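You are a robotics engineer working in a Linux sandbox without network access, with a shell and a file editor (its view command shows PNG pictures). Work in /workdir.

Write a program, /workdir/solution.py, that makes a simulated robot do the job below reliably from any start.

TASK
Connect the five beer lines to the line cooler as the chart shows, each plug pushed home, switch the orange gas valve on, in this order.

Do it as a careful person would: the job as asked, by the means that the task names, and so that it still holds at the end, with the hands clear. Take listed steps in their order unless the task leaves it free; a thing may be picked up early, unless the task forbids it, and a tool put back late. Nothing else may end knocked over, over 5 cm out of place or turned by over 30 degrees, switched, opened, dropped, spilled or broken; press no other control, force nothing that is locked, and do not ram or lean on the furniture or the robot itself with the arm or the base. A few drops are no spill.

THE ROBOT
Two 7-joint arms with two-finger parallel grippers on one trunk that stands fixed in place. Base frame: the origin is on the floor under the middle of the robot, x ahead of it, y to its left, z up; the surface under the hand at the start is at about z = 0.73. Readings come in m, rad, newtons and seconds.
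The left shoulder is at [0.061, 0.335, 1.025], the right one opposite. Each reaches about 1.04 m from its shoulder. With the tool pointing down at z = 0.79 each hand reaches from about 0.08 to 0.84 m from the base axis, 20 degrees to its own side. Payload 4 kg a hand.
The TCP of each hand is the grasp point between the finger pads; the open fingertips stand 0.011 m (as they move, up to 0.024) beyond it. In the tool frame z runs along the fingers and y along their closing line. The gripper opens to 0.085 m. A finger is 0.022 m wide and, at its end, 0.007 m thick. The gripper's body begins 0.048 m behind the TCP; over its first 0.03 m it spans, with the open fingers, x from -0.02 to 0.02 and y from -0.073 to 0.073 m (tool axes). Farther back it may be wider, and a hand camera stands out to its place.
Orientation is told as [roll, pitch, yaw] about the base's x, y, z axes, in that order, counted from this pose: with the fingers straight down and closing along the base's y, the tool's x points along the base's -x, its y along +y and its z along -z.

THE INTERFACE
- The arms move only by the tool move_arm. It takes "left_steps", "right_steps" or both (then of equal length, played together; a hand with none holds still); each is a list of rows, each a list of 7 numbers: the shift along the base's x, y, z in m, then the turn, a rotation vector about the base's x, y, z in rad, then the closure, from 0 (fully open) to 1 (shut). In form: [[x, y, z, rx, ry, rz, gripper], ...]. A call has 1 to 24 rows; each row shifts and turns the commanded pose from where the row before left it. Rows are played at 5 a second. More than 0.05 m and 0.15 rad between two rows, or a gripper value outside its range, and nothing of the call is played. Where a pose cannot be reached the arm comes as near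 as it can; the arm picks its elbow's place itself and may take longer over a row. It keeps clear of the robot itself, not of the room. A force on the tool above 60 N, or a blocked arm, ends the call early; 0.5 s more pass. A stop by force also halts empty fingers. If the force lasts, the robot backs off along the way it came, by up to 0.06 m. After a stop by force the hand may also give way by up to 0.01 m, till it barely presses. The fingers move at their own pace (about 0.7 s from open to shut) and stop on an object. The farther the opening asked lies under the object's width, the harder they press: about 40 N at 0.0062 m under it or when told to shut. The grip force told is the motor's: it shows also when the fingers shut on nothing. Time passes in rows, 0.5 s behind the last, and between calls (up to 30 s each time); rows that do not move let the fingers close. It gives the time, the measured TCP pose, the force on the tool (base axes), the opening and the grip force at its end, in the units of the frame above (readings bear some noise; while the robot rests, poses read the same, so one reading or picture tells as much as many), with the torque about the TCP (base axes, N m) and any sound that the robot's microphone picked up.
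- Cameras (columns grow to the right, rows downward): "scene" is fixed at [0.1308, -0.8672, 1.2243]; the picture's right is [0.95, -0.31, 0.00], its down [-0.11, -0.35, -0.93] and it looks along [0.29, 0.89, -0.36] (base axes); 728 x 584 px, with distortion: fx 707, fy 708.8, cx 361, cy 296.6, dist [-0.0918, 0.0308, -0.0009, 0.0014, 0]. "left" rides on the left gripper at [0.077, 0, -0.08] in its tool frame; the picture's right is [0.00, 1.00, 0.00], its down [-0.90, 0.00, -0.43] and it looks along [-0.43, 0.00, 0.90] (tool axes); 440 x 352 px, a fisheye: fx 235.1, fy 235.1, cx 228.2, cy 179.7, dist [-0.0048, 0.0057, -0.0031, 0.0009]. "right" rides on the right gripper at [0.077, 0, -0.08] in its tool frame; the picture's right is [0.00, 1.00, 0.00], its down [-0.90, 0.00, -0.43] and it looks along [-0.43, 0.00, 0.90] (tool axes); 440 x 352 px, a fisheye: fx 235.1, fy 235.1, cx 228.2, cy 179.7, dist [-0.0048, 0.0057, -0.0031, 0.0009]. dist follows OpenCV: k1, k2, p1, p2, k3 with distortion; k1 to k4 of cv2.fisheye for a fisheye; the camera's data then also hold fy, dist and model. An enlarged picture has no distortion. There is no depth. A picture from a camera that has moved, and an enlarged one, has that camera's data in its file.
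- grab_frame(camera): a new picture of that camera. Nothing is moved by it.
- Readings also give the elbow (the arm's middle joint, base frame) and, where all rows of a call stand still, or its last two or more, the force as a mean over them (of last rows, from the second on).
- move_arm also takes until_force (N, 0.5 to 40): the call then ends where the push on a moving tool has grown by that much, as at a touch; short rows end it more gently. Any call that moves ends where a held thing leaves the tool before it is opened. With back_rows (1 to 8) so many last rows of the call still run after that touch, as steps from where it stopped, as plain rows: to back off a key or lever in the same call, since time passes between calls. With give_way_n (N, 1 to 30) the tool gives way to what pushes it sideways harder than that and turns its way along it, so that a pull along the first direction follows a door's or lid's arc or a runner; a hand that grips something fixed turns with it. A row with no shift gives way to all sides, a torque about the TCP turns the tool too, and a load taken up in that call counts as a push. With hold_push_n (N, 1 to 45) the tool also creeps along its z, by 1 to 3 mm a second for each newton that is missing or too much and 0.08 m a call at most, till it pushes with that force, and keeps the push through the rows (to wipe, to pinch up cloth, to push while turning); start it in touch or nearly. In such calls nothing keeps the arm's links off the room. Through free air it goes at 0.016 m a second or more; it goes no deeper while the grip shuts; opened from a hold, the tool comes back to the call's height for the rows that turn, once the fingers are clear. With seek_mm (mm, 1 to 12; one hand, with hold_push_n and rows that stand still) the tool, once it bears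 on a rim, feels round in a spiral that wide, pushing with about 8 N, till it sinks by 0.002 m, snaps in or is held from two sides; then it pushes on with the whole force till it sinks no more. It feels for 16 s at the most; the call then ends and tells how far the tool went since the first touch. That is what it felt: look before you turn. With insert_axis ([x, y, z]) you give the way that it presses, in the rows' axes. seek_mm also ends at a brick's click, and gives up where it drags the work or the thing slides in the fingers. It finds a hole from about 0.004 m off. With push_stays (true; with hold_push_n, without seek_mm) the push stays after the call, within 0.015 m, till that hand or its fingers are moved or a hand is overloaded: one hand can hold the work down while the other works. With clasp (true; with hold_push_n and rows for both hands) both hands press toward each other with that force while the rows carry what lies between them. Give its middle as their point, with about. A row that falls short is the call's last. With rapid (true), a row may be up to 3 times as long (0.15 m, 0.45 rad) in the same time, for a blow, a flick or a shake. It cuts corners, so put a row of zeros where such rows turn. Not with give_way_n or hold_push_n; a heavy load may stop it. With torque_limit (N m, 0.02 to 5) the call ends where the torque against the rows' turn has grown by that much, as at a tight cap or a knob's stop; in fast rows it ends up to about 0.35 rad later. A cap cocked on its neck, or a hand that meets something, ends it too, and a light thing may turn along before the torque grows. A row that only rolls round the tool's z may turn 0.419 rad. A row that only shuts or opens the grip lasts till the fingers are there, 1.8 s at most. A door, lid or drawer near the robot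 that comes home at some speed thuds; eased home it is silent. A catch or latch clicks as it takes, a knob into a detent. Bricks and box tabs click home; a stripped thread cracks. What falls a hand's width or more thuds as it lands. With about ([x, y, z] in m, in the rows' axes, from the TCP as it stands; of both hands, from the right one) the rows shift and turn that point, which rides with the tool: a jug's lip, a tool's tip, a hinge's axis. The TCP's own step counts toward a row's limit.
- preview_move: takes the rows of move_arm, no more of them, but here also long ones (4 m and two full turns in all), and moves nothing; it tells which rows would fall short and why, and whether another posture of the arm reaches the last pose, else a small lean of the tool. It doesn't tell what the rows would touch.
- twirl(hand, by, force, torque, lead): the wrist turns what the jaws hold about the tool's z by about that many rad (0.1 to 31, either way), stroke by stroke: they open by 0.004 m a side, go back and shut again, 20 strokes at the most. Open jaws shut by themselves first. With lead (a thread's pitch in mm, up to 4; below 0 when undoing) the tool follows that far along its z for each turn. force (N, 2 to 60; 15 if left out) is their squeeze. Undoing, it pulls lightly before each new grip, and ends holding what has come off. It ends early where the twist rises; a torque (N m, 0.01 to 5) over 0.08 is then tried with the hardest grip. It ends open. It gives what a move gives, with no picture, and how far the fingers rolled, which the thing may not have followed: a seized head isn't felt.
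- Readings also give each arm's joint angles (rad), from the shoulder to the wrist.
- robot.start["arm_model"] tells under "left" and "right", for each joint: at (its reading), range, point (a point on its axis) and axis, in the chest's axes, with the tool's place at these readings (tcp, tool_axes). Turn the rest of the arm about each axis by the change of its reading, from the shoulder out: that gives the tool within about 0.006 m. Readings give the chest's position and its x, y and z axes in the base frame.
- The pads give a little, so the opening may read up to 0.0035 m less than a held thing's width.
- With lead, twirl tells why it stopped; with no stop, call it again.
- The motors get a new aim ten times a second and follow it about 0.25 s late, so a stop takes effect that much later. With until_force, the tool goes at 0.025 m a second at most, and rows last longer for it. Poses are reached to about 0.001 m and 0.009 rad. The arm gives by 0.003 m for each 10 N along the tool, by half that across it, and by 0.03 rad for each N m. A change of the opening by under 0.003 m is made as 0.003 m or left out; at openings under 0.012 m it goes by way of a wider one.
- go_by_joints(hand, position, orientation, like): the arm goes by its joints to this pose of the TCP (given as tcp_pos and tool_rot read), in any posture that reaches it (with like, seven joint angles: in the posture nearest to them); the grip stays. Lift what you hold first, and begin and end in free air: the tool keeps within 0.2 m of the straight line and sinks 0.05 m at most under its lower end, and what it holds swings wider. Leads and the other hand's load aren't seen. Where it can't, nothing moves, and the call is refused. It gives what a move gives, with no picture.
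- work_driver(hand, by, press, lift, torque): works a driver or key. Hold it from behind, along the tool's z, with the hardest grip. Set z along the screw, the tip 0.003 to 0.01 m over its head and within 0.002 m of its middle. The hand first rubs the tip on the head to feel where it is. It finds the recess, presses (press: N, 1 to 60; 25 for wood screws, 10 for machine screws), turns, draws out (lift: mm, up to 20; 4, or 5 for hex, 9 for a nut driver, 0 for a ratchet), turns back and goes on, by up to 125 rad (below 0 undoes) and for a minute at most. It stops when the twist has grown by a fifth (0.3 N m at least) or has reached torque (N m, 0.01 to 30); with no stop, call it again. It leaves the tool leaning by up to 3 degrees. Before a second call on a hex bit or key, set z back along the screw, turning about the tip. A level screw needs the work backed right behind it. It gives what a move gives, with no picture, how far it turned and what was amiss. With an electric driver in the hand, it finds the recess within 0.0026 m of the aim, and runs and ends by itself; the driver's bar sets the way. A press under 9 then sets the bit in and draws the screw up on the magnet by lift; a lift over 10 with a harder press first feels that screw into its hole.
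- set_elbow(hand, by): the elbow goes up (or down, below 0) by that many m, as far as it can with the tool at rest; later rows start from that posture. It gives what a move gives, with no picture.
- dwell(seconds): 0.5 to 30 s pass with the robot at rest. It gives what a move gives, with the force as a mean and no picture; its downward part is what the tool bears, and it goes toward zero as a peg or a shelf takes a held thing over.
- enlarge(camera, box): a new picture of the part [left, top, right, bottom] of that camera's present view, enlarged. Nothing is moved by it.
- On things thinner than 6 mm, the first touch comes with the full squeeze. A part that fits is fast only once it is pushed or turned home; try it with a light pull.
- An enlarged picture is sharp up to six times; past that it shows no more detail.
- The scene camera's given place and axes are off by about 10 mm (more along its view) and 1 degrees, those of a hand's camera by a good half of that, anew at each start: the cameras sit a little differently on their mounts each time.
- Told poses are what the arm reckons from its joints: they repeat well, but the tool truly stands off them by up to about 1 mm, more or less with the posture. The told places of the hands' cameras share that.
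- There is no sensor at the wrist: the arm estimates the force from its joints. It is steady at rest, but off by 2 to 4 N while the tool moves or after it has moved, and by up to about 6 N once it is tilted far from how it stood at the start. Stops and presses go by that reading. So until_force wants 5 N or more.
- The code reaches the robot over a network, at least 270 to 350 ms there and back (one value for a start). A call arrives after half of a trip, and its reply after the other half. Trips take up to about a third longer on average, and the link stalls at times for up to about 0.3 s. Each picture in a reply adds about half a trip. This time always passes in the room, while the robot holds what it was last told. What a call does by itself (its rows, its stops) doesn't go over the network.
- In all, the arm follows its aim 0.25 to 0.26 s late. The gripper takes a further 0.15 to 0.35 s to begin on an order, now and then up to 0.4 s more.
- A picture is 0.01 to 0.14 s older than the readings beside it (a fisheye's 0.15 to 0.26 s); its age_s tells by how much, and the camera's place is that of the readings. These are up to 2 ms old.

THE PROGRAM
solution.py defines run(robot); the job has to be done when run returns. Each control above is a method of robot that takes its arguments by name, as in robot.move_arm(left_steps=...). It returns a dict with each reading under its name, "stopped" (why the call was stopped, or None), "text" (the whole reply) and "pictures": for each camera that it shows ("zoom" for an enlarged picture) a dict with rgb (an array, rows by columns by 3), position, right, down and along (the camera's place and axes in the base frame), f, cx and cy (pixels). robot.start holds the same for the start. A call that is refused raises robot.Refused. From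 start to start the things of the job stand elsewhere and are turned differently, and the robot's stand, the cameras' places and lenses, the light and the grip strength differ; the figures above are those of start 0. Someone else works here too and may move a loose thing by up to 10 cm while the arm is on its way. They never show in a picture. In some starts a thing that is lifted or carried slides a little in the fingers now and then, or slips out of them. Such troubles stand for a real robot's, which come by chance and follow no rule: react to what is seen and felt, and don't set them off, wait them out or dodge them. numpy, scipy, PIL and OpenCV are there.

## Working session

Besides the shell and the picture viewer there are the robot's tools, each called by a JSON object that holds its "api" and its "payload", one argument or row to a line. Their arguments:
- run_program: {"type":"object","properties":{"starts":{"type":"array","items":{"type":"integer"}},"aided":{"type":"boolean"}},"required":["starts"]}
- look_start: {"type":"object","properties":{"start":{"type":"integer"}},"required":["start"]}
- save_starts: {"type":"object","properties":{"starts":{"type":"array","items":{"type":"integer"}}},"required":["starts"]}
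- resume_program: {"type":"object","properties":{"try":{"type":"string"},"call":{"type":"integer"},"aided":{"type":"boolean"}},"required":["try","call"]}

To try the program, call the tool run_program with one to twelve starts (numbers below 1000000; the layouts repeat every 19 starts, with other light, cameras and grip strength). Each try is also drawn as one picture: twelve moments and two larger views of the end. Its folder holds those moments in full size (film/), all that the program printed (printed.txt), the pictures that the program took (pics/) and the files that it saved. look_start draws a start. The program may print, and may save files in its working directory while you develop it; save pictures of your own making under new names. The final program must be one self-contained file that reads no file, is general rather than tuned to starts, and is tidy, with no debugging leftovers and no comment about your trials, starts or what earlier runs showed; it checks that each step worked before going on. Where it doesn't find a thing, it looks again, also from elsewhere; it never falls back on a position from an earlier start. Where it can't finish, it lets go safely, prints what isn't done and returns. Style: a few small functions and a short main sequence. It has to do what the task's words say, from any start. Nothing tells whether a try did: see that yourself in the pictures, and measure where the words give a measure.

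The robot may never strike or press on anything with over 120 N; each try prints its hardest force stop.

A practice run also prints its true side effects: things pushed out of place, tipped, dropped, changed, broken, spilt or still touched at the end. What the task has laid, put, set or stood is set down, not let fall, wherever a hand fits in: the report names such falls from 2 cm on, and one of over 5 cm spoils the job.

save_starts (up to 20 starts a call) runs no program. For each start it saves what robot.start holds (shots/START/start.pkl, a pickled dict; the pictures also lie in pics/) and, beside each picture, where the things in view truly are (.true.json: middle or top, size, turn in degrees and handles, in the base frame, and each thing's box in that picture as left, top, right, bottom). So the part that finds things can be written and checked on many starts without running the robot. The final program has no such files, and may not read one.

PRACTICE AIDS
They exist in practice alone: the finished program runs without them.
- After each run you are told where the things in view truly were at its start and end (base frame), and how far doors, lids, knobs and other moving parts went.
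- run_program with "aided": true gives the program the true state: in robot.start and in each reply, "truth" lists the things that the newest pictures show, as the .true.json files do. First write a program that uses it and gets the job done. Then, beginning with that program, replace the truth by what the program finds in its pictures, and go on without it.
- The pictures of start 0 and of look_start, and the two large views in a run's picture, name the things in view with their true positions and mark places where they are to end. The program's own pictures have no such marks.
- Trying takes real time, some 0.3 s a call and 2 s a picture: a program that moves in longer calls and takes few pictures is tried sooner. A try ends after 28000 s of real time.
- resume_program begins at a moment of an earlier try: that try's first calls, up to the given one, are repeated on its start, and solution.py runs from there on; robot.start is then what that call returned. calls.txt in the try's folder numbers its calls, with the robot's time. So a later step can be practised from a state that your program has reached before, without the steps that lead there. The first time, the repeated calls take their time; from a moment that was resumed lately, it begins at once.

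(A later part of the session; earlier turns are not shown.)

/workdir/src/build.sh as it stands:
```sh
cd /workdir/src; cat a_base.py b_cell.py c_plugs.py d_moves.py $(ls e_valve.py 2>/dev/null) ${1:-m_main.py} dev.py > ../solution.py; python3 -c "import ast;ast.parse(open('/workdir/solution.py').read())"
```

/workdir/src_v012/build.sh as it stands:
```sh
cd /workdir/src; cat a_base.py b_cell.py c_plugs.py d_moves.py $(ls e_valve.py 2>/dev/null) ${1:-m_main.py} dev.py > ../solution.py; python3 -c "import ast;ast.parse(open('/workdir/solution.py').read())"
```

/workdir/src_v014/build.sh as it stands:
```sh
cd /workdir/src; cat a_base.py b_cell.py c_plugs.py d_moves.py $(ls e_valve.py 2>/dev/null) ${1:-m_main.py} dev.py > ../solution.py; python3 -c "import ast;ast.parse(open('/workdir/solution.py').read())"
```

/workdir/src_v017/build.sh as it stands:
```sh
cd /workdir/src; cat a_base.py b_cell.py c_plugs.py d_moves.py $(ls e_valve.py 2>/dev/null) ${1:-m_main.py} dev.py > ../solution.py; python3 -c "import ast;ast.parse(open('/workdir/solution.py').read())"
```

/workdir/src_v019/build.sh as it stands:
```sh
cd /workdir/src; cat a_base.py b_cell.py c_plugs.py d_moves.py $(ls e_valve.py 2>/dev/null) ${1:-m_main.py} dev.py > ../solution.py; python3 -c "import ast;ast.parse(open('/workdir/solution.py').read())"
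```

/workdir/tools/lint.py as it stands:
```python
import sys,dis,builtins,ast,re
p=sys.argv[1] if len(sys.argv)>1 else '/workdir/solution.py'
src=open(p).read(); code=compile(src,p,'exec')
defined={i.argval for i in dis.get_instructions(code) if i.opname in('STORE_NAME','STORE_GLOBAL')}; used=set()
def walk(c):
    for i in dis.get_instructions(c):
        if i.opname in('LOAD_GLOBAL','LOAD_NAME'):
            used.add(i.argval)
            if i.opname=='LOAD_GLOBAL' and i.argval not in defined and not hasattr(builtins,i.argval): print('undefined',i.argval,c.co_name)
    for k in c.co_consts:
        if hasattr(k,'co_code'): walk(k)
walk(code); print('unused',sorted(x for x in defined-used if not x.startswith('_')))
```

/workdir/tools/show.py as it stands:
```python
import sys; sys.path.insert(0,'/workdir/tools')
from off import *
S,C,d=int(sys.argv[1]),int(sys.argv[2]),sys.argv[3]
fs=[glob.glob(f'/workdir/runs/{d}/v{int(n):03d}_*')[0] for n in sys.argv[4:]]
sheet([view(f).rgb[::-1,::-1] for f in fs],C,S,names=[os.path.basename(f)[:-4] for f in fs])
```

```bash
cd /workdir/src; sh build.sh; python3 ../tools/lint.py
```

```text
unused []
```

{"api": "run_program", "payload": {
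  "starts": [0,5,9,12,13,14,15,16,17],
  "aided": true
}}

```text
start 0: the program ran to its end; ended at 725 s after 293 calls; force stops 0; side effects: none; picture: runs/020_start0/film.png
truly, at the start (base frame, m): yellow line middle [0.392, 0.254, 0.733]; yellow plug middle [0.349, 0.398, 0.737], turned -154.0 degrees; yellow plug middle [0.382, 0.412, 0.737], turned 28.0 degrees; red line middle [0.312, -0.253, 0.728]; red plug middle [0.38, -0.111, 0.737], turned -34.0 degrees; red plug middle [0.41, -0.131, 0.737], turned -33.0 degrees; blue line middle [0.494, 0.179, 0.734]; blue plug middle [0.509, 0.333, 0.737], turned 166.0 degrees; blue plug middle [0.543, 0.33, 0.737], turned 163.0 degrees; green line middle [0.463, -0.182, 0.733]; green plug middle [0.469, -0.024, 0.739], turned 115.0 degrees; green plug middle [0.511, -0.031, 0.737], turned -4.0 degrees; purple line middle [0.474, 0.11, 0.735]; purple plug middle [0.427, 0.265, 0.737], turned -166.0 degrees; purple plug middle [0.46, 0.262, 0.738], turned -59.0 degrees; orange gas valve middle [0.472, -0.361, 0.784], turned to 0.0 degrees (shut 0.0, open 90.0)
truly, at the end (base frame, m): yellow line middle [0.444, 0.106, 0.753]; yellow plug middle [0.567, -0.03, 0.77], turned -91.0 degrees; yellow plug middle [0.567, 0.24, 0.77], turned -91.0 degrees; red line middle [0.423, 0.021, 0.745]; red plug middle [0.567, 0.14, 0.77], turned -89.0 degrees; red plug middle [0.567, -0.09, 0.77], turned -83.0 degrees; blue line middle [0.485, 0.065, 0.763]; blue plug middle [0.567, -0.15, 0.77], turned 90.0 degrees; blue plug middle [0.567, 0.29, 0.77], turned -89.0 degrees; green line middle [0.455, -0.061, 0.748]; green plug middle [0.567, -0.21, 0.77], turned 82.0 degrees; green plug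 middle [0.567, 0.09, 0.77], turned -64.0 degrees; purple line middle [0.483, -0.039, 0.764]; purple plug middle [0.567, -0.269, 0.77], turned 86.0 degrees; purple plug middle [0.567, 0.19, 0.77], turned 91.0 degrees; orange gas valve middle [0.448, -0.385, 0.784], turned to 90.0 degrees (shut 0.0, open 90.0)
truly, parts that move: orange gas valve turns from 0 (shut) to 90 (open) degrees: 0 at the start, 0 to 90 on the way, 90 at the end
SUCCESS
takes 10 rims 1 heard []

start 5: the program ran to its end; ended at 1776 s after 731 calls; force stops 0; side effects: none; picture: runs/020_start5/film.png
truly, at the start (base frame, m): yellow line middle [0.36, 0.253, 0.738]; yellow plug middle [0.243, 0.356, 0.738], turned 60.0 degrees; yellow plug middle [0.264, 0.374, 0.739], turned 7.0 degrees; red line middle [0.248, -0.137, 0.733]; red plug middle [0.271, 0.019, 0.737], turned -9.0 degrees; red plug middle [0.306, 0.01, 0.737], turned 161.0 degrees; blue line middle [0.381, 0.29, 0.734]; blue plug middle [0.396, 0.435, 0.737], turned 158.0 degrees; blue plug middle [0.431, 0.448, 0.737], turned 167.0 degrees; green line middle [0.425, -0.125, 0.733]; green plug middle [0.412, 0.027, 0.737], turned -175.0 degrees; green plug middle [0.448, 0.033, 0.737], turned 12.0 degrees; purple line middle [0.327, 0.239, 0.734]; purple plug middle [0.324, 0.401, 0.737], turned 172.0 degrees; purple plug middle [0.347, 0.388, 0.738], turned -44.0 degrees; orange gas valve middle [0.372, -0.311, 0.784], turned to 0.0 degrees (shut 0.0, open 90.0)
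truly, at the end (base frame, m): yellow line middle [0.269, 0.241, 0.68]; yellow plug middle [0.204, 0.225, 0.454], turned -81.0 degrees; yellow plug middle [0.467, 0.29, 0.77], turned -88.0 degrees; red line middle [0.326, 0.05, 0.748]; red plug middle [0.467, 0.19, 0.77], turned -83.0 degrees; red plug middle [0.467, -0.04, 0.77], turned 70.0 degrees; blue line middle [0.408, 0.27, 0.734]; blue plug middle [0.392, 0.423, 0.738], turned 179.0 degrees; blue plug middle [0.423, 0.429, 0.738], turned 174.0 degrees; green line middle [0.334, 0.003, 0.749]; green plug middle [0.467, 0.14, 0.77], turned 88.0 degrees; green plug middle [0.467, -0.16, 0.77], turned -145.0 degrees; purple line middle [0.385, 0.21, 0.734]; purple plug middle [0.364, 0.367, 0.737], turned 11.0 degrees; purple plug middle [0.38, 0.364, 0.738], turned -32.0 degrees; orange gas valve middle [0.372, -0.311, 0.784], turned to 0.0 degrees (shut 0.0, open 90.0)
truly, parts that move: orange gas valve turns from 0 (shut) to 90 (open) degrees: 0 at the start, 0 to 0 on the way, 0 at the end
FAILED the yellow line could not be connected
takes 23 rims 0 heard []

start 9: the program ran to its end; ended at 1668 s after 721 calls; force stops 2, the hardest at 69 N; side effects: none; picture: runs/020_start9/film.png
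truly, at the start (base frame, m): yellow line middle [0.227, 0.097, 0.733]; yellow plug middle [0.249, 0.253, 0.737], turned -14.0 degrees; yellow plug middle [0.284, 0.244, 0.737], turned -14.0 degrees; red line middle [0.296, -0.237, 0.733]; red plug middle [0.277, -0.091, 0.737], turned 27.0 degrees; red plug middle [0.311, -0.079, 0.737], turned -163.0 degrees; blue line middle [0.389, 0.131, 0.755]; blue plug middle [0.395, 0.269, 0.738], turned -2.0 degrees; blue plug middle [0.43, 0.265, 0.738], turned -6.0 degrees; green line middle [0.43, -0.131, 0.733]; green plug middle [0.395, 0.018, 0.737], turned 22.0 degrees; green plug middle [0.431, 0.029, 0.738], turned 161.0 degrees; purple line middle [0.378, 0.255, 0.733]; purple plug middle [0.398, 0.382, 0.737], turned -159.0 degrees; purple plug middle [0.43, 0.398, 0.737], turned 31.0 degrees; orange gas valve middle [0.372, -0.361, 0.784], turned to 0.0 degrees (shut 0.0, open 90.0)
truly, at the end (base frame, m): yellow line middle [0.425, 0.385, 0.773]; yellow plug middle [0.272, 0.377, 0.738], turned 121.0 degrees; yellow plug middle [0.465, 0.241, 0.77], turned -91.0 degrees; red line middle [0.328, 0.041, 0.746]; red plug middle [0.467, 0.14, 0.77], turned -17.0 degrees; red plug middle [0.467, -0.09, 0.77], turned 87.0 degrees; blue line middle [0.431, 0.144, 0.745]; blue plug middle [0.423, 0.272, 0.738], turned 21.0 degrees; blue plug middle [0.441, 0.294, 0.738], turned 10.0 degrees; green line middle [0.333, -0.053, 0.746]; green plug middle [0.467, 0.09, 0.77], turned 87.0 degrees; green plug middle [0.467, -0.21, 0.77], turned -83.0 degrees; purple line middle [0.412, 0.252, 0.733]; orange gas valve middle [0.372, -0.361, 0.784], turned to 0.0 degrees (shut 0.0, open 90.0); piston middle [0.382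, -0.63, 0.787], turned -90.0 degrees; clear barrel middle [0.382, -0.73, 0.77], turned -90.0 degrees
truly, parts that move: orange gas valve turns from 0 (shut) to 90 (open) degrees: 0 at the start, 0 to 0 on the way, 0 at the end
FAILED the yellow line could not be connected
takes 23 rims 1 heard ['thud']

start 12: the program ran to its end; ended at 765 s after 326 calls; force stops 0; side effects: none; picture: runs/020_start12/film.png
truly, at the start (base frame, m): yellow line middle [0.296, 0.21, 0.733]; yellow plug middle [0.304, 0.337, 0.737], turned -167.0 degrees; yellow plug middle [0.339, 0.348, 0.737], turned 26.0 degrees; red line middle [0.313, -0.071, 0.733]; red plug middle [0.28, 0.083, 0.737], turned 13.0 degrees; red plug middle [0.317, 0.086, 0.738], turned 178.0 degrees; blue line middle [0.439, 0.313, 0.733]; blue plug middle [0.455, 0.47, 0.737], turned 161.0 degrees; blue plug middle [0.49, 0.462, 0.737], turned -7.0 degrees; green line middle [0.404, -0.056, 0.733]; green plug middle [0.425, 0.1, 0.737], turned 158.0 degrees; green plug middle [0.459, 0.092, 0.737], turned -8.0 degrees; purple line middle [0.319, 0.323, 0.734]; purple plug middle [0.349, 0.476, 0.737], turned 156.0 degrees; purple plug middle [0.383, 0.465, 0.737], turned -10.0 degrees; orange gas valve middle [0.422, -0.261, 0.784], turned to 0.0 degrees (shut 0.0, open 90.0)
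truly, at the end (base frame, m): yellow line middle [0.402, 0.22, 0.75]; yellow plug middle [0.517, 0.34, 0.77], turned 71.0 degrees; yellow plug middle [0.517, 0.07, 0.77], turned -58.0 degrees; red line middle [0.377, 0.098, 0.746]; red plug middle [0.517, 0.24, 0.77], turned -61.0 degrees; red plug middle [0.517, 0.01, 0.77], turned 86.0 degrees; blue line middle [0.428, 0.171, 0.764]; blue plug middle [0.517, -0.05, 0.77], turned -102.0 degrees; blue plug middle [0.517, 0.39, 0.77], turned 90.0 degrees; green line middle [0.385, 0.048, 0.747]; green plug middle [0.517, 0.19, 0.77], turned -79.0 degrees; green plug middle [0.517, -0.11, 0.77], turned 85.0 degrees; purple line middle [0.468, 0.054, 0.769]; purple plug middle [0.517, 0.29, 0.77], turned 73.0 degrees; purple plug middle [0.517, -0.17, 0.77], turned -91.0 degrees; orange gas valve middle [0.398, -0.285, 0.784], turned to 90.0 degrees (shut 0.0, open 90.0)
truly, parts that move: orange gas valve turns from 0 (shut) to 90 (open) degrees: 0 at the start, 0 to 90 on the way, 90 at the end
SUCCESS
takes 12 rims 2 heard []

start 13: the program ran to its end; ended at 792 s after 335 calls; force stops 0; side effects: none; picture: runs/020_start13/film.png
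truly, at the start (base frame, m): yellow line middle [0.306, 0.159, 0.734]; yellow plug middle [0.293, 0.319, 0.737], turned 1.0 degrees; yellow plug middle [0.331, 0.312, 0.737], turned 2.0 degrees; red line middle [0.4, -0.127, 0.733]; red plug middle [0.337, 0.009, 0.737], turned 17.0 degrees; red plug middle [0.365, 0.033, 0.737], turned -178.0 degrees; blue line middle [0.484, 0.273, 0.733]; blue plug middle [0.49, 0.42, 0.737], turned -173.0 degrees; blue plug middle [0.525, 0.427, 0.737], turned 13.0 degrees; green line middle [0.484, -0.124, 0.735]; green plug middle [0.459, 0.032, 0.738], turned -126.0 degrees; green plug middle [0.495, 0.029, 0.739], turned -93.0 degrees; purple line middle [0.34, 0.247, 0.733]; purple plug middle [0.319, 0.402, 0.737], turned 176.0 degrees; purple plug middle [0.355, 0.405, 0.737], turned 8.0 degrees; orange gas valve middle [0.422, -0.311, 0.784], turned to 0.0 degrees (shut 0.0, open 90.0)
truly, at the end (base frame, m): yellow line middle [0.413, 0.151, 0.76]; yellow plug middle [0.517, 0.02, 0.77], turned -90.0 degrees; red line middle [0.375, 0.06, 0.745]; red plug middle [0.517, 0.19, 0.77], turned -64.0 degrees; red plug middle [0.517, -0.04, 0.77], turned 88.0 degrees; blue line middle [0.415, 0.118, 0.755]; blue plug middle [0.517, 0.34, 0.77], turned 91.0 degrees; blue plug middle [0.517, -0.1, 0.77], turned 94.0 degrees; green line middle [0.405, -0.007, 0.75]; green plug middle [0.517, 0.14, 0.77], turned -95.0 degrees; green plug middle [0.517, -0.16, 0.77], turned 91.0 degrees; purple line middle [0.429, 0.015, 0.757]; purple plug middle [0.517, -0.219, 0.77], turned -91.0 degrees; purple plug middle [0.517, 0.24, 0.77], turned -34.0 degrees; orange gas valve middle [0.398, -0.335, 0.784], turned to 89.6 degrees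 (shut 0.0, open 90.0); clear barrel middle [0.432, -0.68, 0.77], turned -90.0 degrees
truly, parts that move: orange gas valve turns from 0 (shut) to 90 (open) degrees: 0 at the start, 0 to 89.6 on the way, 89.6 at the end
SUCCESS
takes 13 rims 0 heard []

start 14: the program ran to its end; ended at 781 s after 329 calls; force stops 0; side effects: none; picture: runs/020_start14/film.png
truly, at the start (base frame, m): yellow line middle [0.338, 0.26, 0.733]; yellow plug middle [0.323, 0.416, 0.737], turned 172.0 degrees; yellow plug middle [0.359, 0.416, 0.737], turned 4.0 degrees; red line middle [0.356, -0.142, 0.733]; red plug middle [0.307, 0.008, 0.737], turned 18.0 degrees; red plug middle [0.342, 0.015, 0.737], turned -172.0 degrees; blue line middle [0.446, 0.247, 0.735]; blue plug middle [0.504, 0.382, 0.737], turned 165.0 degrees; blue plug middle [0.539, 0.375, 0.737], turned -10.0 degrees; green line middle [0.483, -0.226, 0.734]; green plug middle [0.434, -0.101, 0.737], turned 177.0 degrees; green plug middle [0.469, -0.098, 0.737], turned 8.0 degrees; purple line middle [0.434, 0.195, 0.733]; purple plug middle [0.372, 0.339, 0.737], turned -170.0 degrees; purple plug middle [0.407, 0.35, 0.737], turned 20.0 degrees; orange gas valve middle [0.422, -0.361, 0.784], turned to 0.0 degrees (shut 0.0, open 90.0)
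truly, at the end (base frame, m): yellow line middle [0.396, 0.105, 0.749]; yellow plug middle [0.517, -0.03, 0.77], turned -95.0 degrees; yellow plug middle [0.517, 0.24, 0.77], turned -50.0 degrees; red line middle [0.393, -0.021, 0.746]; red plug middle [0.517, 0.14, 0.77], turned 61.0 degrees; red plug middle [0.517, -0.09, 0.77], turned 83.0 degrees; blue line middle [0.415, 0.073, 0.75]; blue plug middle [0.517, -0.15, 0.77], turned 91.0 degrees; green line middle [0.411, -0.061, 0.748]; green plug middle [0.517, 0.09, 0.77], turned 79.0 degrees; green plug middle [0.517, -0.21, 0.77], turned 84.0 degrees; purple line middle [0.462, -0.039, 0.765]; purple plug middle [0.517, -0.269, 0.77], turned -92.0 degrees; purple plug middle [0.517, 0.19, 0.77], turned -87.0 degrees; orange gas valve middle [0.398, -0.385, 0.784], turned to 90.0 degrees (shut 0.0, open 90.0); top plate middle [0.332, -0.64, 0.742], turned -90.0 degrees
truly, parts that move: orange gas valve turns from 0 (shut) to 90 (open) degrees: 0 at the start, 0 to 90 on the way, 90 at the end
SUCCESS
takes 12 rims 0 heard []

start 15: the program ran to its end; ended at 865 s after 352 calls; force stops 0; side effects: none; picture: runs/020_start15/film.png
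truly, at the start (base frame, m): yellow line middle [0.307, 0.358, 0.733]; yellow plug middle [0.352, 0.48, 0.737], turned -172.0 degrees; yellow plug middle [0.387, 0.488, 0.737], turned 16.0 degrees; red line middle [0.26, -0.2, 0.748]; red plug middle [0.269, -0.073, 0.738], turned 5.0 degrees; red plug middle [0.305, -0.069, 0.738], turned -3.0 degrees; blue line middle [0.426, 0.132, 0.733]; blue plug middle [0.401, 0.284, 0.737], turned -172.0 degrees; blue plug middle [0.436, 0.291, 0.737], turned 15.0 degrees; green line middle [0.371, -0.148, 0.733]; green plug middle [0.343, 0.006, 0.737], turned 168.0 degrees; green plug middle [0.379, 0.002, 0.737], turned -5.0 degrees; purple line middle [0.325, 0.18, 0.733]; purple plug middle [0.314, 0.337, 0.737], turned 174.0 degrees; purple plug middle [0.35, 0.336, 0.737], turned 2.0 degrees; orange gas valve middle [0.372, -0.311, 0.784], turned to 0.0 degrees (shut 0.0, open 90.0)
truly, at the end (base frame, m): yellow line middle [0.343, 0.15, 0.758]; yellow plug middle [0.467, 0.02, 0.77], turned -90.0 degrees; yellow plug middle [0.467, 0.29, 0.77], turned -26.0 degrees; red line middle [0.374, 0.062, 0.763]; red plug middle [0.467, 0.19, 0.77], turned -89.0 degrees; red plug middle [0.467, -0.04, 0.77], turned -90.0 degrees; blue line middle [0.39, 0.111, 0.764]; blue plug middle [0.467, -0.1, 0.77], turned 87.0 degrees; blue plug middle [0.467, 0.34, 0.77], turned 91.0 degrees; green line middle [0.344, -0.035, 0.744]; green plug middle [0.467, 0.14, 0.77], turned 54.0 degrees; green plug middle [0.467, -0.16, 0.77], turned -73.0 degrees; purple line middle [0.383, 0.012, 0.752]; purple plug middle [0.467, -0.22, 0.77], turned -90.0 degrees; purple plug middle [0.467, 0.24, 0.77], turned -80.0 degrees; orange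 gas valve middle [0.348, -0.335, 0.784], turned to 90.0 degrees (shut 0.0, open 90.0)
truly, parts that move: orange gas valve turns from 0 (shut) to 90 (open) degrees: 0 at the start, 0 to 90 on the way, 90 at the end
SUCCESS
takes 13 rims 0 heard []

start 16: the program ran to its end; ended at 784 s after 340 calls; force stops 0; side effects: none; picture: runs/020_start16/film.png
truly, at the start (base frame, m): yellow line middle [0.408, 0.273, 0.736]; yellow plug middle [0.335, 0.409, 0.737], turned 20.0 degrees; yellow plug middle [0.366, 0.428, 0.737], turned 16.0 degrees; red line middle [0.344, -0.075, 0.733]; red plug middle [0.383, 0.077, 0.737], turned -18.0 degrees; red plug middle [0.416, 0.065, 0.737], turned -9.0 degrees; blue line middle [0.464, 0.214, 0.736]; blue plug middle [0.51, 0.366, 0.737], turned 165.0 degrees; blue plug middle [0.554, 0.343, 0.737], turned 150.0 degrees; green line middle [0.492, -0.148, 0.733]; green plug middle [0.509, 0.001, 0.737], turned 177.0 degrees; green plug middle [0.545, 0.001, 0.737], turned 9.0 degrees; purple line middle [0.454, 0.289, 0.734]; purple plug middle [0.469, 0.448, 0.737], turned -11.0 degrees; purple plug middle [0.502, 0.435, 0.737], turned -7.0 degrees; orange gas valve middle [0.472, -0.311, 0.784], turned to 0.0 degrees (shut 0.0, open 90.0)
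truly, at the end (base frame, m): yellow line middle [0.448, 0.155, 0.751]; yellow plug middle [0.567, 0.02, 0.77], turned 65.0 degrees; yellow plug middle [0.567, 0.29, 0.77], turned -85.0 degrees; red line middle [0.426, 0.053, 0.745]; red plug middle [0.567, 0.19, 0.77], turned -60.0 degrees; red plug middle [0.567, -0.04, 0.77], turned 83.0 degrees; blue line middle [0.473, 0.121, 0.752]; blue plug middle [0.567, 0.34, 0.77], turned -81.0 degrees; blue plug middle [0.567, -0.1, 0.77], turned 88.0 degrees; green line middle [0.439, 0.002, 0.747]; green plug middle [0.567, 0.14, 0.77], turned -72.0 degrees; green plug middle [0.567, -0.16, 0.77], turned 81.0 degrees; purple line middle [0.489, 0.01, 0.764]; purple plug middle [0.567, -0.22, 0.77], turned -94.0 degrees; purple plug middle [0.567, 0.24, 0.77], turned -88.0 degrees; orange gas valve middle [0.448, -0.335, 0.784], turned to 90.0 degrees (shut 0.0, open 90.0)
truly, parts that move: orange gas valve turns from 0 (shut) to 90 (open) degrees: 0 at the start, 0 to 90 on the way, 90 at the end
SUCCESS
takes 13 rims 0 heard []

start 17: the program ran to its end; ended at 1404 s after 640 calls; force stops 0; side effects: lager line a on the floor; lager line b on the floor; picture: runs/020_start17/film.png
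truly, at the start (base frame, m): yellow line middle [0.385, 0.367, 0.737]; yellow plug middle [0.293, 0.491, 0.737], turned -154.0 degrees; yellow plug middle [0.325, 0.508, 0.737], turned 30.0 degrees; red line middle [0.254, -0.023, 0.72]; red plug middle [0.284, 0.131, 0.737], turned -21.0 degrees; red plug middle [0.318, 0.117, 0.737], turned -22.0 degrees; blue line middle [0.496, 0.325, 0.733]; blue plug middle [0.483, 0.467, 0.737], turned -158.0 degrees; blue plug middle [0.516, 0.482, 0.737], turned 28.0 degrees; green line middle [0.48, -0.087, 0.733]; green plug middle [0.42, 0.053, 0.737], turned -155.0 degrees; green plug middle [0.451, 0.07, 0.737], turned 32.0 degrees; purple line middle [0.335, 0.281, 0.733]; purple plug middle [0.368, 0.435, 0.737], turned 158.0 degrees; purple plug middle [0.402, 0.424, 0.737], turned -13.0 degrees; orange gas valve middle [0.422, -0.261, 0.784], turned to 0.0 degrees (shut 0.0, open 90.0)
truly, at the end (base frame, m): yellow line middle [0.162, 0.343, 0.005]; red line middle [0.384, 0.083, 0.748]; red plug middle [0.517, 0.24, 0.77], turned -89.0 degrees; red plug middle [0.517, 0.01, 0.77], turned -89.0 degrees; blue line middle [0.418, 0.173, 0.754]; blue plug middle [0.517, 0.39, 0.77], turned -99.0 degrees; blue plug middle [0.517, -0.05, 0.77], turned 75.0 degrees; green line middle [0.384, 0.056, 0.746]; green plug middle [0.517, 0.19, 0.77], turned -67.0 degrees; green plug middle [0.517, -0.109, 0.77], turned 84.0 degrees; purple line middle [0.445, 0.062, 0.761]; purple plug middle [0.517, -0.169, 0.77], turned -101.0 degrees; purple plug middle [0.517, 0.29, 0.77], turned -86.0 degrees; orange gas valve middle [0.422, -0.261, 0.784], turned to 0.0 degrees (shut 0.0, open 90.0); clear barrel middle [0.432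, -0.63, 0.77], turned -90.0 degrees; top plate middle [0.332, -0.54, 0.742], turned -90.0 degrees
truly, parts that move: orange gas valve turns from 0 (shut) to 90 (open) degrees: 0 at the start, 0 to 0 on the way, 0 at the end
FAILED the yellow line could not be connected
takes 26 rims 1 heard ['thud, thud, thud']
```

```bash
cd /workdir; for r in 5 9 17; do echo "#### $r"; python3 tools/digest.py 020_start$r | cut -c1-230 | head -48; done
```

```text
#### 5
=== SOCKET red 0.189
 v21/c44 0.270,0.014 y75 ci w(0,0,0,0.024,0.0) h h push-28.4 True
=== SOCKET red -0.04
 v25/c66 0.446,0.133 y18 ci w(0,0,0,0.024,0.0) h LOST(carry)
 v28/c77 0.441,0.094 y-4 ci w(0.01,0,0,0.024,0.0) h h push-16.1 True
=== SOCKET green 0.139
 v32/c97 0.413,0.023 y99 ci w(0.03,0,0,0.019,0.031) h h push-16.4 True
=== SOCKET green -0.16
 v36/c117 0.454,0.035 y48 CI-None HOLD [0.42 0.00 0.73] [-1. 1. 0.] gap4 PULL[-0.08 0.03 0. ]
 v39/c129 0.443,0.042 y14 ci w(0.08,-0.012,0,0.024,0.047) h h push-21. True
=== SOCKET yellow 0.289
 v43/c153 0.266,0.370 y123 ci w(0.16,0.036,0,0.024,0.0) h h push-20. True
=== SOCKET yellow 0.019
 ~
 v62/c200 NOTFOUND
NOTE fetch 26 [0.2017 0.3327 0.7322]
 HOLD [0.24 0.32 0.73] [-0. -1. 0.] gap4 PULL[ 0.05 -0.00 0. ]
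 v80/c234 NOTFOUND
NOTE fetch 27 [0.1992 0.3463 0.7322]
 HOLD [0.25 0.33 0.73] [-0. -1. 0.] STOP(seize) gap4 PULL[0.05 0.00 0. ]
 v98/c270 NOTFOUND
NOTE fetch 26 [0.2174 0.3633 0.7322]
 HOLD [0.25 0.35 0.73] [-0. -1. 0.] gap4 PULL[ 0.05 -0.00 0. ]
 v116/c305 NOTFOUND
NOTE fetch 27 [0.2094 0.3671 0.7322]
 HOLD [0.30 0.33 0.73] [-1. -1. 0.] gap3 PULL[ 0.05 -0.06 0. ]
 v134/c339 NOTFOUND
NOTE fetch 27 [0.2106 0.3297 0.7322]
 HOLD [0.30 0.30 0.73] [0. 0. 0.] gap4 PULL[ 0.04 -0.04 0. ]
 v152/c373 NOTFOUND
NOTE fetch 27 [0.2076 0.3261 0.7322]
 HOLD [0.26 0.32 0.73] [-0. -1. 0.] gap3 PULL[ 0.06 -0.06 0. ]
 v170/c407 NOTFOUND
NOTE fetch 27 [0.2057 0.31   0.7322]
 HOLD [0.24 0.30 0.73] [-0. -1. 0.] STOP(seize) gap3 PULL[ 0.05 -0.01 0. ]
 v188/c441 NOTFOUND
NOTE fetch 27 [0.2063 0.3003 0.7322]
 HOLD [0.30 0.29 0.73] [-1. -1. 0.] STOP(seize) gap3 PULL[ 0.05 -0.01 0. ]
 v206/c475 NOTFOUND
NOTE fetch 27 [0.2106 0.3043 0.7322]
 HOLD [0.27 0.30 0.73] [-0. -1. 0.] gap4 PULL[ 0.05 -0.02 0. ]
 v224/c510 NOTFOUND
NOTE fetch 28 [0.2019 0.298  0.7322]
 HOLD [0.31 0.28 0.73] [0. 0. 0.] gap3 PULL[ 0.04 -0.07 0. ]
 v242/c544 NOTFOUND
NOTE fetch 27 [0.2097 0.2687 0.7322]
 HOLD [0.24 0.27 0.73] [0. 0. 0.] gap3 PULL[0.05 0.00 0. ]
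 v260/c579 NOTFOUND
#### 9
=== SOCKET red 0.141
 v21/c44 0.279,-0.094 y110 ci w(0,0,0,0.024,0.0) h h[-1, 2, 0] push-14. True
=== SOCKET red -0.08
 v25/c65 0.376,0.018 y26 ci w(0.1,-0.024,0,0.024,0.049) h[0, 2, 0] h push-26.3 True
=== SOCKET green 0.091
 v29/c89 0.411,0.014 y99 ci w(0.05,0,0,0.019,0.037) h h push-24.8 True
=== SOCKET green -0.20
 v33/c111 0.461,0.043 y66 CI-None HOLD [ 0.41 -0.02 0.73] [0. 0. 0.] gap4 PULL[-0.08 -0.03 0. ]
 v36/c123 0.464,0.006 y42 CI-None HOLD [ 0.39 -0.03 0.73] [0. 0. 0.] gap4 PULL[-0.08 -0.03 0. ]
 v39/c135 0.412,-0.086 y-10 ci w(0.12,0,-0.03,0.024,0.043) h h[0, 2, 0] RIM [-12.3 0.6 0.2] push-21. True
=== SOCKET yellow 0.241
 v43/c158 0.280,0.257 y64 ci w(0,0,0,0.024,0.0) h h push-22.5 True
=== SOCKET yellow -0.02
 ~
 v62/c203 NOTFOUND
NOTE fetch 26 [0.1977 0.2148 0.7328]
 HOLD [0.23 0.21 0.73] [ 0. -1. 0.] gap4 PULL[0.05 0.00 0. ]
 v80/c237 NOTFOUND
NOTE fetch 26 [0.2057 0.2029 0.7328]
 HOLD [0.28 0.22 0.73] [ 0. -1. 0.] gap4 PULL[ 0.05 -0.01 0. ] LOST(look_down)
 v98/c273 NOTFOUND
NOTE fetch 27 [0.2013 0.2643 0.7328]
 HOLD [0.23 0.24 0.73] [0. 0. 0.] gap3 PULL[ 0.05 -0.00 0. ]
 v116/c308 NOTFOUND
NOTE fetch 27 [0.2054 0.2523 0.7328]
 HOLD [0.29 0.21 0.73] [-0. 2. 0.] gap3 PULL[ 0.06 -0.00 0. ]
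 v134/c342 NOTFOUND
NOTE fetch 27 [0.205  0.2244 0.7328]
 HOLD [0.28 0.20 0.73] [0. 1. 0.] gap3 PULL[ 0.04 -0.03 0. ] STOP(look_down)
 v152/c377 NOTFOUND
NOTE fetch 27 [0.2041 0.2112 0.7328]
 HOLD [0.24 0.20 0.73] [-0. -1. 0.] gap3 PULL[ 0.05 -0.02 0. ] STOP(look_down)
 v170/c411 NOTFOUND
NOTE fetch 27 [0.2089 0.1993 0.7328]
 HOLD [0.26 0.19 0.73] [-0. -1. 0.] gap3 PULL[ 0.05 -0.02 0. ] STOP(look_down)
 v188/c445 NOTFOUND
NOTE fetch 27 [0.2065 0.1968 0.7328]
 HOLD [0.28 0.19 0.73] [0. 1. 0.] gap3 PULL[ 0.08 -0.03 0. ]
 v206/c481 NOTFOUND
NOTE fetch 28 [0.2047 0.2343 0.7328]
 HOLD [0.26 0.21 0.73] [0. 0. 0.] gap3 PULL[0.06 0.06 0. ]
 v224/c516 NOTFOUND
NOTE fetch 28 [0.2065 0.2471 0.7328]
 HOLD [0.24 0.23 0.73] [-0. -1. 0.] gap3 PULL[0.05 0.00 0. ]
 v242/c550 NOTFOUND
NOTE fetch 28 [0.2061 0.2369 0.7328]
 HOLD [0.31 0.20 0.73] [-1. 1. 0.] STOP(seize) gap3 PULL[0.07 0.10 0. ] STOP(look_down) STOP(look_down) HEARD(thud in look_down) ~
 v260/c586 NOTFOUND
#### 17
=== SOCKET red 0.240
 v21/c44 0.282,0.127 y70 ci w(0,0,0,0.024,0.007) h h push-21.2 True
=== SOCKET red 0.010
 v25/c66 0.312,0.013 y-77 ci w(0,0,0,0.024,0.0) h h push-17.7 True
=== SOCKET green 0.190
 v29/c87 0.421,0.049 y119 ci w(0.16,0.036,0,0.024,0.0) h h push-18.1 True
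=== SOCKET green -0.10
 v33/c109 0.497,0.063 y26 ci w(0.02,0,0,0.019,0.0) h h RIM [-12. -0.1 0. ] push-16.8 True
=== SOCKET purple 0.290
 v37/c130 0.400,0.420 y71 ci w(0.1,-0.024,0,0.024,0.047) h h push-21.4 True
=== SOCKET purple -0.16
 ~
 v41/c156 0.362,0.424 y22 CI-None HOLD [0.36 0.42 0.73 ] [0. 0. 0.] PULL[0.05 0.11 0. ]
 v44/c169 0.412,0.541 y30 ERR[-1, 0, -4] t94 ci z+3 w(0.04,0,0,0.024,0.033) h HEARD(thud, thud, thud in carry) h push-26. True
=== SOCKET blue -0.04
 v48/c194 0.517,0.478 y115 CI-None HOLD [0.51 0.47 0.73 ] [0. 0. 0.] PULL[-0.11 -0.05 0. ]
 v51/c206 0.399,0.423 y132 ci w(0,0,0,0.024,0.0) h h push-22.1 True
=== SOCKET blue 0.390
 v55/c229 0.374,0.354 y105 ci w(0,0,0,0.024,0.0) h h push-21.1 True
=== SOCKET yellow 0.340
 v74/c272 NOTFOUND
 v90/c296 NOTFOUND
 v106/c320 NOTFOUND
 v122/c344 NOTFOUND ~
 v138/c371 NOTFOUND ~
 v154/c398 NOTFOUND
 v170/c422 NOTFOUND
 v186/c446 NOTFOUND
 v202/c470 NOTFOUND
 v218/c494 NOTFOUND
 v234/c518 NOTFOUND
 v250/c542 NOTFOUND
 v266/c566 NOTFOUND
 v282/c590 NOTFOUND
 v298/c614 NOTFOUND
 v314/c638 NOTFOUND
FAILED the yellow line could not be connected
```

```bash
cd /workdir; for r in 0 12 13 14 15 16; do echo "#### $r"; python3 tools/digest.py 020_start$r | cut -c1-200 | grep -v -E "^(LAG|LEFT| ~)" | tr '\n' ' ' | sed 's/=== SOCKET/\n/g'; echo; done
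```

```text
#### 0

 red 0.139  v21/c46 0.377,-0.116 y57 ci w(0,0,0,0.024,0.0) h h push-20.9 True 
 red -0.09  v25/c66 0.401,-0.175 y-68 ci w(0,0,0,0.024,0.0) h hERR[-3, -1, 0] RIM [-12.1 -0.2 -0.2] push-18.7 True 
 green 0.089  v29/c86 0.510,-0.036 y79 ci w(0,0,0,0.024,0.021) h h push-19.3 True 
 green -0.21  v33/c106 0.521,-0.029 y-38 ci w(0,0,0,0.024,0.0) h h push-18.3 True 
 purple 0.189  v37/c126 0.460,0.265 y106 ci r-3.2 w(0,0,0,0.024,0.0) h h push-23.4 True 
 purple -0.27  v41/c148 0.428,0.277 y89 ci w(0.28,0,-0.03,0.019,0.041) h h push-18.8 True 
 blue -0.15  v45/c172 0.481,0.241 y76 ci w(0.28,0.036,0.03,0.024,0.0) h h[-2, 0, -1] push-16.7 True 
 blue 0.289  v49/c195 0.462,0.252 y64 ci w(0,0,0,0.024,0.0) h h push-17.1 True 
 yellow 0.239  v53/c215 0.384,0.407 y115 ci w(0,0,0,0.024,0.0) h h push-20.4 True 
 yellow -0.03  v57/c239 0.352,0.492 y88 ci w(0,0,0,0.024,0.0) h h push-17. True blu+0.6 yel+0.4 pur+0.5 red+0.2 gre+0.4 yel+0.8[0.134] red+0.1[0.112] blu+0.5[0.122] gre+0.2[0.107] pur+0.0 SUCCESS 
#### 12

 red 0.239  v21/c44 0.280,0.079 y96 ci w(0,0,0,0.024,0.009) h h[1, 0, 2] RIM [-13.9 0.4 0. ] push-17.4 True 
 red 0.009  v25/c66 0.297,-0.037 y-75 ci w(0,0,0,0.024,0.0) h h tipped0.03 RIM [-12.2 -0.2 -0.3] push-25.1 True 
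 green 0.189  v29/c89 0.423,0.096 y76 ci w(0,0,0,0.024,0.0) h h push-24.2 True 
 green -0.11  v33/c110 0.510,0.104 y18 CI-None HOLD [0.45 0.08 0.73] [0. 0. 0.] gap4 PULL[-0.08 0.00 0. ]  v36/c122 0.425,0.098 y13 ci w(0,0,0,0.024,0.0) h h push-14.3 True 
 yellow 0.339  v40/c142 0.305,0.333 y108 ci w(0.01,0,0,0.024,0.027) h h push-21.6 True 
 yellow 0.069  v44/c165 0.420,0.345 y87 ci r-6.6 w(0.21,-0.036,0,0.024,0.06) STOP(seize) gap6 LAY PULL[-0.05 -0.02 0. ] ~  v47/c181 0.432,0.280 y18 ci w(0.07,-0.012,0,0.024,0.035) h h push-20.4 True 
 purple 0.289  v51/c203 0.374,0.497 y67 ci w(0,0,0,0.024,0.0) h h push-18.1 True 
 purple -0.17  v55/c225 0.398,0.475 y64 ci w(0.09,-0.012,0,0.019,0.027) h h push-16.9 True 
 blue -0.05  v59/c249 0.425,0.481 y74 ci w(0,0,0,0.024,0.0) h h push-15.6 True 
 blue 0.389  v63/c272 0.386,0.345 y75 ci w(0,0,0,0.024,0.029) h h[-2, 0, -1] push-13.8 True blu+1.1 yel+0.5 pur+0.5 red+0.2 gre+0.5 yel+0.4[0.126] red+0.3[0.105] blu+0.5[0.104] gre+0.3[0.108] pur+0.5[0.106] SUCCESS 
#### 13

 red 0.189  v21/c44 0.337,0.004 y104 ci w(0,0,0,0.024,0.005) h h push-22. True 
 red -0.04  v25/c68 0.388,-0.025 y-21 ci w(0,0,0,0.024,0.0) h h push-14.5 True 
 green 0.139  v29/c88 0.459,0.027 y102 ci w(0.06,0,0,0.019,0.039) h h push-15.3 True 
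 green -0.16  v33/c108 0.496,0.055 y-21 ci w(0,0,0,0.024,0.001) h h push-20.1 True 
 yellow 0.289  v37/c130 0.292,0.315 y88 ci w(0,0,0,0.024,0.0) h h push-24.2 True 
 yellow 0.019  v41/c152 0.359,0.340 y102 ci w(0.07,-0.012,0,0.024,0.055) h[2, 0, 4]-None LAY PULL[ 0.05 -0.03 0. ] ~  v45/c169 0.465,0.327 y55 ci w(0.09,0,0,0.019,0.029) h h push-16.2 True 
 purple 0.239  v49/c190 0.359,0.400 y96 ci w(0,0,0,0.024,0.0) STOP(seize) h h push-20.5 True 
 purple -0.22  v53/c212 0.349,0.484 y60 ci w(0.02,0,0,0.019,0.0) h h push-16.2 True 
 blue -0.10  v57/c235 0.525,0.422 y101 CI-None HOLD [0.52 0.42 0.73] [0. 0. 0.] PULL[-0.12 -0.02 0. ] STOP(pull)  v60/c247 0.490,0.416 y107 CI-None HOLD [0.49 0.41 0.73] [0. 0. 0.] PULL[-0.06 -0.05 0. ] STOP(pull)  v63/c259 0.446,0.383 y114 ci w(0.02,0,0,0.019,0.0) h h push-16.1 True 
 blue 0.339  v67/c280 0.408,0.303 y92 ci w(0,0,0,0.024,0.0) h h push-18.2 True ~ blu+0.8 yel+0.7 pur+0.5 red+0.4 gre+0.5 yel+0.6[0.14] red+0.6[0.106] blu+0.6[0.11] gre+0.3[0.104] pur+0.5 SUCCESS 
#### 14

 red 0.139  v21/c44 0.307,0.003 y102 ci w(0,0,0,0.024,0.0) h h push-23.4 True 
 red -0.09  v25/c66 0.337,-0.090 y-63 ci w(0,0,0,0.024,0.0) h h push-25.3 True 
 green 0.089  v29/c89 0.433,-0.106 y95 ci w(0,0,0,0.024,0.015) h h push-17.1 True 
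 green -0.21  v33/c110 0.478,-0.083 y-20 ci w(0.12,0,0.03,0.024,0.043) h[2, 0, 1] h[2, 0, 1] push-18.1 True 
 purple 0.189  v37/c132 0.407,0.344 y107 ci w(0,0,0,0.024,0.0) h h push-21.1 True 
 purple -0.27  v41/c154 0.369,0.277 y88 ci w(0.54,-0.012,-0.03,0.019,0.055) ~ HOLD [0.32 0.08 0.73] [ 1. -0. 0.] gap4 PULL[ 0.11 -0.05 0. ]  v45/c170 0.398,0.226 y112 ci w(0.12,0.024,0,0.024,0.0) h h push-25.8 True 
 blue -0.15  v49/c196 0.525,0.362 y88 CI-None HOLD [0.52 0.36 0.73] [0. 0. 0.] PULL[-0.12 -0.04 0. ] STOP(pull)  v52/c208 0.423,0.327 y105 ci w(0,0,0,0.024,0.0) h h push-19.5 True 
 blue 0.289  v56/c231 0.378,0.259 y99 ci w(0,0,0,0.024,0.0) h h push-21.5 True 
 yellow 0.239  v60/c254 0.358,0.411 y86 ci w(0,0,0,0.024,0.0) h h push-19.2 True 
 yellow -0.03  v64/c275 0.324,0.503 y68 ci w(0.02,0,0,0.019,0.0) h h push-15.6 True blu+0.5 yel+0.3 pur+0.1 red+0.2 gre+0.3 yel+0.8[0.125] red+0.0[0.104] blu+0.8[0.107] gre-0.0[0.103] pur+0.4 SUCCESS 
#### 15

 red 0.191  v21/c44 0.270,-0.077 y96 ci w(0,0,0,0.024,0.0) h h push-14.8 True 
 red -0.03  v25/c65 0.318,-0.069 y-64 ci w(0.07,-0.012,0,0.024,0.033) STOP(seize) h h push-22.9 True 
 green 0.141  v29/c89 0.344,0.003 y85 ci w(0,0,0,0.024,0.0) h h push-18.2 True 
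 green -0.15  v33/c110 0.384,0.011 y51 ci w(0.08,-0.012,0,0.024,0.043) h h push-12.6 True 
 blue -0.09  v37/c132 0.402,0.280 y102 ci w(0.03,0,0,0.019,0.035) h h push-23.2 True 
 blue 0.341  v41/c155 0.415,0.247 y79 ci w(0.02,0,0,0.019,0.0) h h push-16.4 True 
 purple 0.241  v45/c177 0.350,0.333 y88 ci w(0,0,0,0.024,0.0) STOP(seize) h h push-16.9 True 
 purple -0.21  v49/c197 0.313,0.337 y69 ci w(0.2,-0.024,0,0.019,0.033) h STOP(carry) LAY PULL[ 0.00 -0.06 0. ]  v53/c215 0.299,0.243 y50 ci w(0.02,0,0,0.019,0.0) h STOP(carry) LAY PULL[-0.01 -0.05 0. ]  v57/c231 0.274,0.182 y44 ci w(0,0,0,0.024,0.0) h STOP(carry) LAY PULL[-0.00 -0.05 0. ]  v61/c247 0.257,0.130 y46 ci w(0,0,0,0.024,0.0) h h push-23.2 True 
 yellow 0.291  v65/c270 0.388,0.485 y103 ci w(0,0,0,0.024,0.0) h h push-21.1 True 
 yellow 0.021  v69/c294 0.374,0.492 y88 ci w(0,0,0,0.024,0.0) h h push-26.7 True ~ blu+0.9 yel+0.8 pur+0.8 red+0.0 gre+0.0 yel+1.3[0.126] red+1.1[0.109] blu+0.5[0.104] gre+0.4[0.106] pur+0.2[0.101] SUCCESS 
#### 16

 red 0.189  v22/c45 0.380,0.073 y69 ci w(0,0,0,0.024,0.007) h h push-15.6 True 
 red -0.03  v26/c66 0.451,0.014 y-41 ci w(0,0,0,0.024,0.0) h h push-15.9 True 
 green 0.139  v30/c86 0.508,-0.004 y91 CI-None HOLD [ 0.50 -0.06 0.73] [0. 0. 0.] gap4 PULL[-0.06 -0.06 0. ]  v33/c98 0.450,0.005 y101 ci w(0.12,0.024,0,0.024,0.0) h h push-23.1 True 
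 green -0.15  v37/c121 0.545,-0.003 y14 CI-None HOLD [ 0.50 -0.01 0.73] [0. 0. 0.] gap4 PULL[-0.07 0.04 0. ]  v40/c133 0.488,0.004 y-31 ci w(0,0,0,0.024,0.0) h h push-14.8 True 
 blue -0.09  v44/c153 0.507,0.361 y75 ci w(0.36,-0.036,0,0.024,0.06) ~ HOLD [0.47 0.26 0.73] [-2. 1. 0.] gap4 PULL[-0.03 -0.04 0. ]  v48/c170 0.532,0.310 y65 ci w(0.02,0,0,0.019,0.0) h h push-26.2 True 
 blue 0.339  v52/c194 0.476,0.253 y62 ci w(0.26,0.024,-0.03,0.019,0.019) h h push-23. True 
 yellow 0.289  v56/c218 0.373,0.401 y99 ci w(0,0,0,0.024,0.0) h h push-20.7 True 
 yellow 0.020  v60/c242 0.328,0.431 y92 ci w(0.02,0,0,0.024,0.0) h h push-17.1 True 
 purple 0.239  v64/c263 0.493,0.369 y50 ci w(0,0,0,0.024,0.0) h h push-24. True 
 purple -0.21  v68/c284 0.434,0.374 y58 ci w(0,0,0,0.024,0.0) h h push-20.9 True blu+1.5 yel+0.9 pur+1.0 red+0.8 gre+0.3 yel+1.7[0.116] red+0.8[0.105] blu+0.6[0.11] gre+0.7[0.104] pur+0.5[0.106] SUCCESS 
```

```bash
cd /workdir; grep -n -E "stopped in|left the tool|heard: [a-z]" runs/020_start9/log.txt | grep -v "heard: snap" | cut -c1-330 | tail -14; awk '/PIC v080/,/PIC v083/' runs/020_start9/log.txt | cut -c1-260 | head -30; python3 tools/show.py 430 3 020_start9 43 47 63 82 83 262
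```

```text
230:   m147 323.1 enter l n2 [ 0.4447 -0.2093  0.7901] [-0.01  0.    0.38] e [2.  0.7 0.4] F [-3.5 -0.1  0.5] 0.0149 sw 0.5  stopped in row 2 (left hand): it sank and bears again, or is held from two sides; the comm the left tool went since the first touch: [0.0051, 0.0001, 0.0001]
360:   m250 552.0 look_down l n32 [0.3228 0.2214 0.9315] [ 0.5  -0.   -0.15] e [ 0.9 -1.2 -8.2] F [-0.4  2.  -0.6] 0.0239 sw 0.93  stopped in row 4 (left hand): the held thing left the tool; the commanded pose is now the  
495:   m372 838.3 look_down l n18 [0.3    0.4951 0.9405] [ 2.39  0.   -0.16] e [ -1.4 -40.5   1.2] F [-0.7 -0.9 -1.6] 0.0239 sw 1.61  stopped in row 16 (left hand): the arm was blocked; the commanded pose is now the measured the left upper arm leant on something, up to 20 N
534:   m406 915.7 look_down l n18 [0.365  0.4666 0.9387] [ 1.28  0.   -0.15] e [ -1.  -87.1  -0.6] F [-0.5 -0.2 -1.8] 0.0239 sw 1.63  stopped in row 15 (left hand): the arm was blocked; the commanded pose is now the measured the left upper arm leant on something, up to 20 N
573:   m440 994.0 look_down l n18 [0.3648 0.4687 0.9392] [ 1.28  0.01 -0.16] e [ -1.2 -85.   -0.1] F [-0.2  0.2 -0.8] 0.0245 sw 1.63  stopped in row 15 (left hand): the arm was blocked; the commanded pose is now the measured the left upper arm leant on something, up to 24 N
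704:   m556 1267.9 seize l n16 [0.3164 0.2109 0.7544] [0.74 0.01 0.  ] e [ 1.2 -0.6 -0.1] F [-1.7  0.9  1.7] 0.0245 sw 0.77  stopped in row 16 (left hand): the force on the tool changed by as much as was asked; the  
711:   m561 1284.4 look_down l n18 [0.339  0.2835 0.8855] [ 1.79 -0.08 -0.23] e [100.5 -32.5 -54.2] F [ 3.7 -1.4 -3.1] 0.0239 sw 0.55  stopped in row 12 (left hand): the force on the tool passed its limit at 68 N (the reading 
714:   m564 1293.2 look_down l n10 [0.3476 0.3038 0.8951] [ 2.03 -0.07 -0.28] e [ 47.1 -81.9 -44.2] F [ 6.2 -5.8 -7. ] 0.0232 sw 0.52  stopped in row 5 (left hand): the force on the tool passed its limit at 69 N (the readings 
717:   m567 1301.6 look_down l n8 [0.2981 0.1879 0.9406] [ 2.39 -0.   -0.14] e [-1.2  2.2  1.3] F [-0.4  2.5 -1. ] 0.0239 sw 0.06   heard: thud
895:   m716 1653.7 lay_down l n1 [0.2863 0.386  0.7608] [ 3.71 -0.01  0.43] e [ 0.6 -0.4  2.5] F [-1.3  2.  -0.2] 0.0149 sw 0.38  stopped in row 1 (left hand): the force on the tool changed by as much as was asked; the c 
  PIC v080_find_plug call 237
  find_plug -> None
   m238 519.1 look_down l n15 [0.3975 0.2609 0.9396] [ 0.29  0.   -0.15] e [-0.9  0.2  0.3] F [-0.1 -0.6 -0.1] 0.0236 sw 0.92   
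  PIC v081_fetch_end call 239
NOTE fetch 26 [0.2057 0.2029 0.7328]
   m241 528.3 pull_clear l n32 [0.2858 0.2241 0.8303] [3.59 0.   0.  ] e [-0.1  0.6  0.8] F [0.8 0.5 1.5] 0.0236 sw 0.14   
  PIC v082_pull_clear call 242
HOLD [0.2832 0.2222 0.7328] [ 0. -1.  0.]
   m243 530.6 seize l n5 [0.2861 0.2228 0.8118] [3.58 0.   0.  ] e [-0.2  0.2 -0.2] F [0.  1.6 1.3] 0.0236 sw 0.14   
   m244 534.6 seize l n16 [0.2865 0.2229 0.7541] [ 3.59 -0.   -0.  ] e [ 0.2  0.3 -0.4] F [-0.2 -0.3  1. ] 0.0236 sw 0.05   
   m245 537.0 seize l n3 [0.2861 0.223  0.7542] [ 3.59 -0.   -0.  ] e [-0.2  0.4 -0.3] F [-0.8  0.4  1.4] 0.0037 sw 0.05   
  seize -> True
PULL [0.2057 0.2029 0.7378] [ 3.59 -0.   -0.  ] [ 0.0573 -0.0177  0.    ]
   m246 540.4 pull l n3 [0.3433 0.2057 0.7587] [ 3.59 -0.   -0.  ] e [-0.1  0.4  0.5] F [-1.7  1.5  0.4] 0.0037 sw 0.12   
   m247 542.3 let_go l n3 [0.3431 0.2059 0.7588] [ 3.59 -0.   -0.  ] e [-0.3  0.6  0.6] F [-0.9  1.2 -0.1] 0.0403 sw 0.12   
   m248 543.9 let_go l n4 [0.3433 0.2058 0.8083] [ 3.59 -0.   -0.  ] e [-0.1  0.6  0.1] F [-1.6  1.8 -1.5] 0.0403 sw 0.16   
   m250 552.0 look_down l n32 [0.3228 0.2214 0.9315] [ 0.5  -0.   -0.15] e [ 0.9 -1.2 -8.2] F [-0.4  2.  -0.6] 0.0239 sw 0.93  stopped in row 4 (left hand): the held thing left the tool; the commanded pose is now the  
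  PIC v083_find_plug call 251
```

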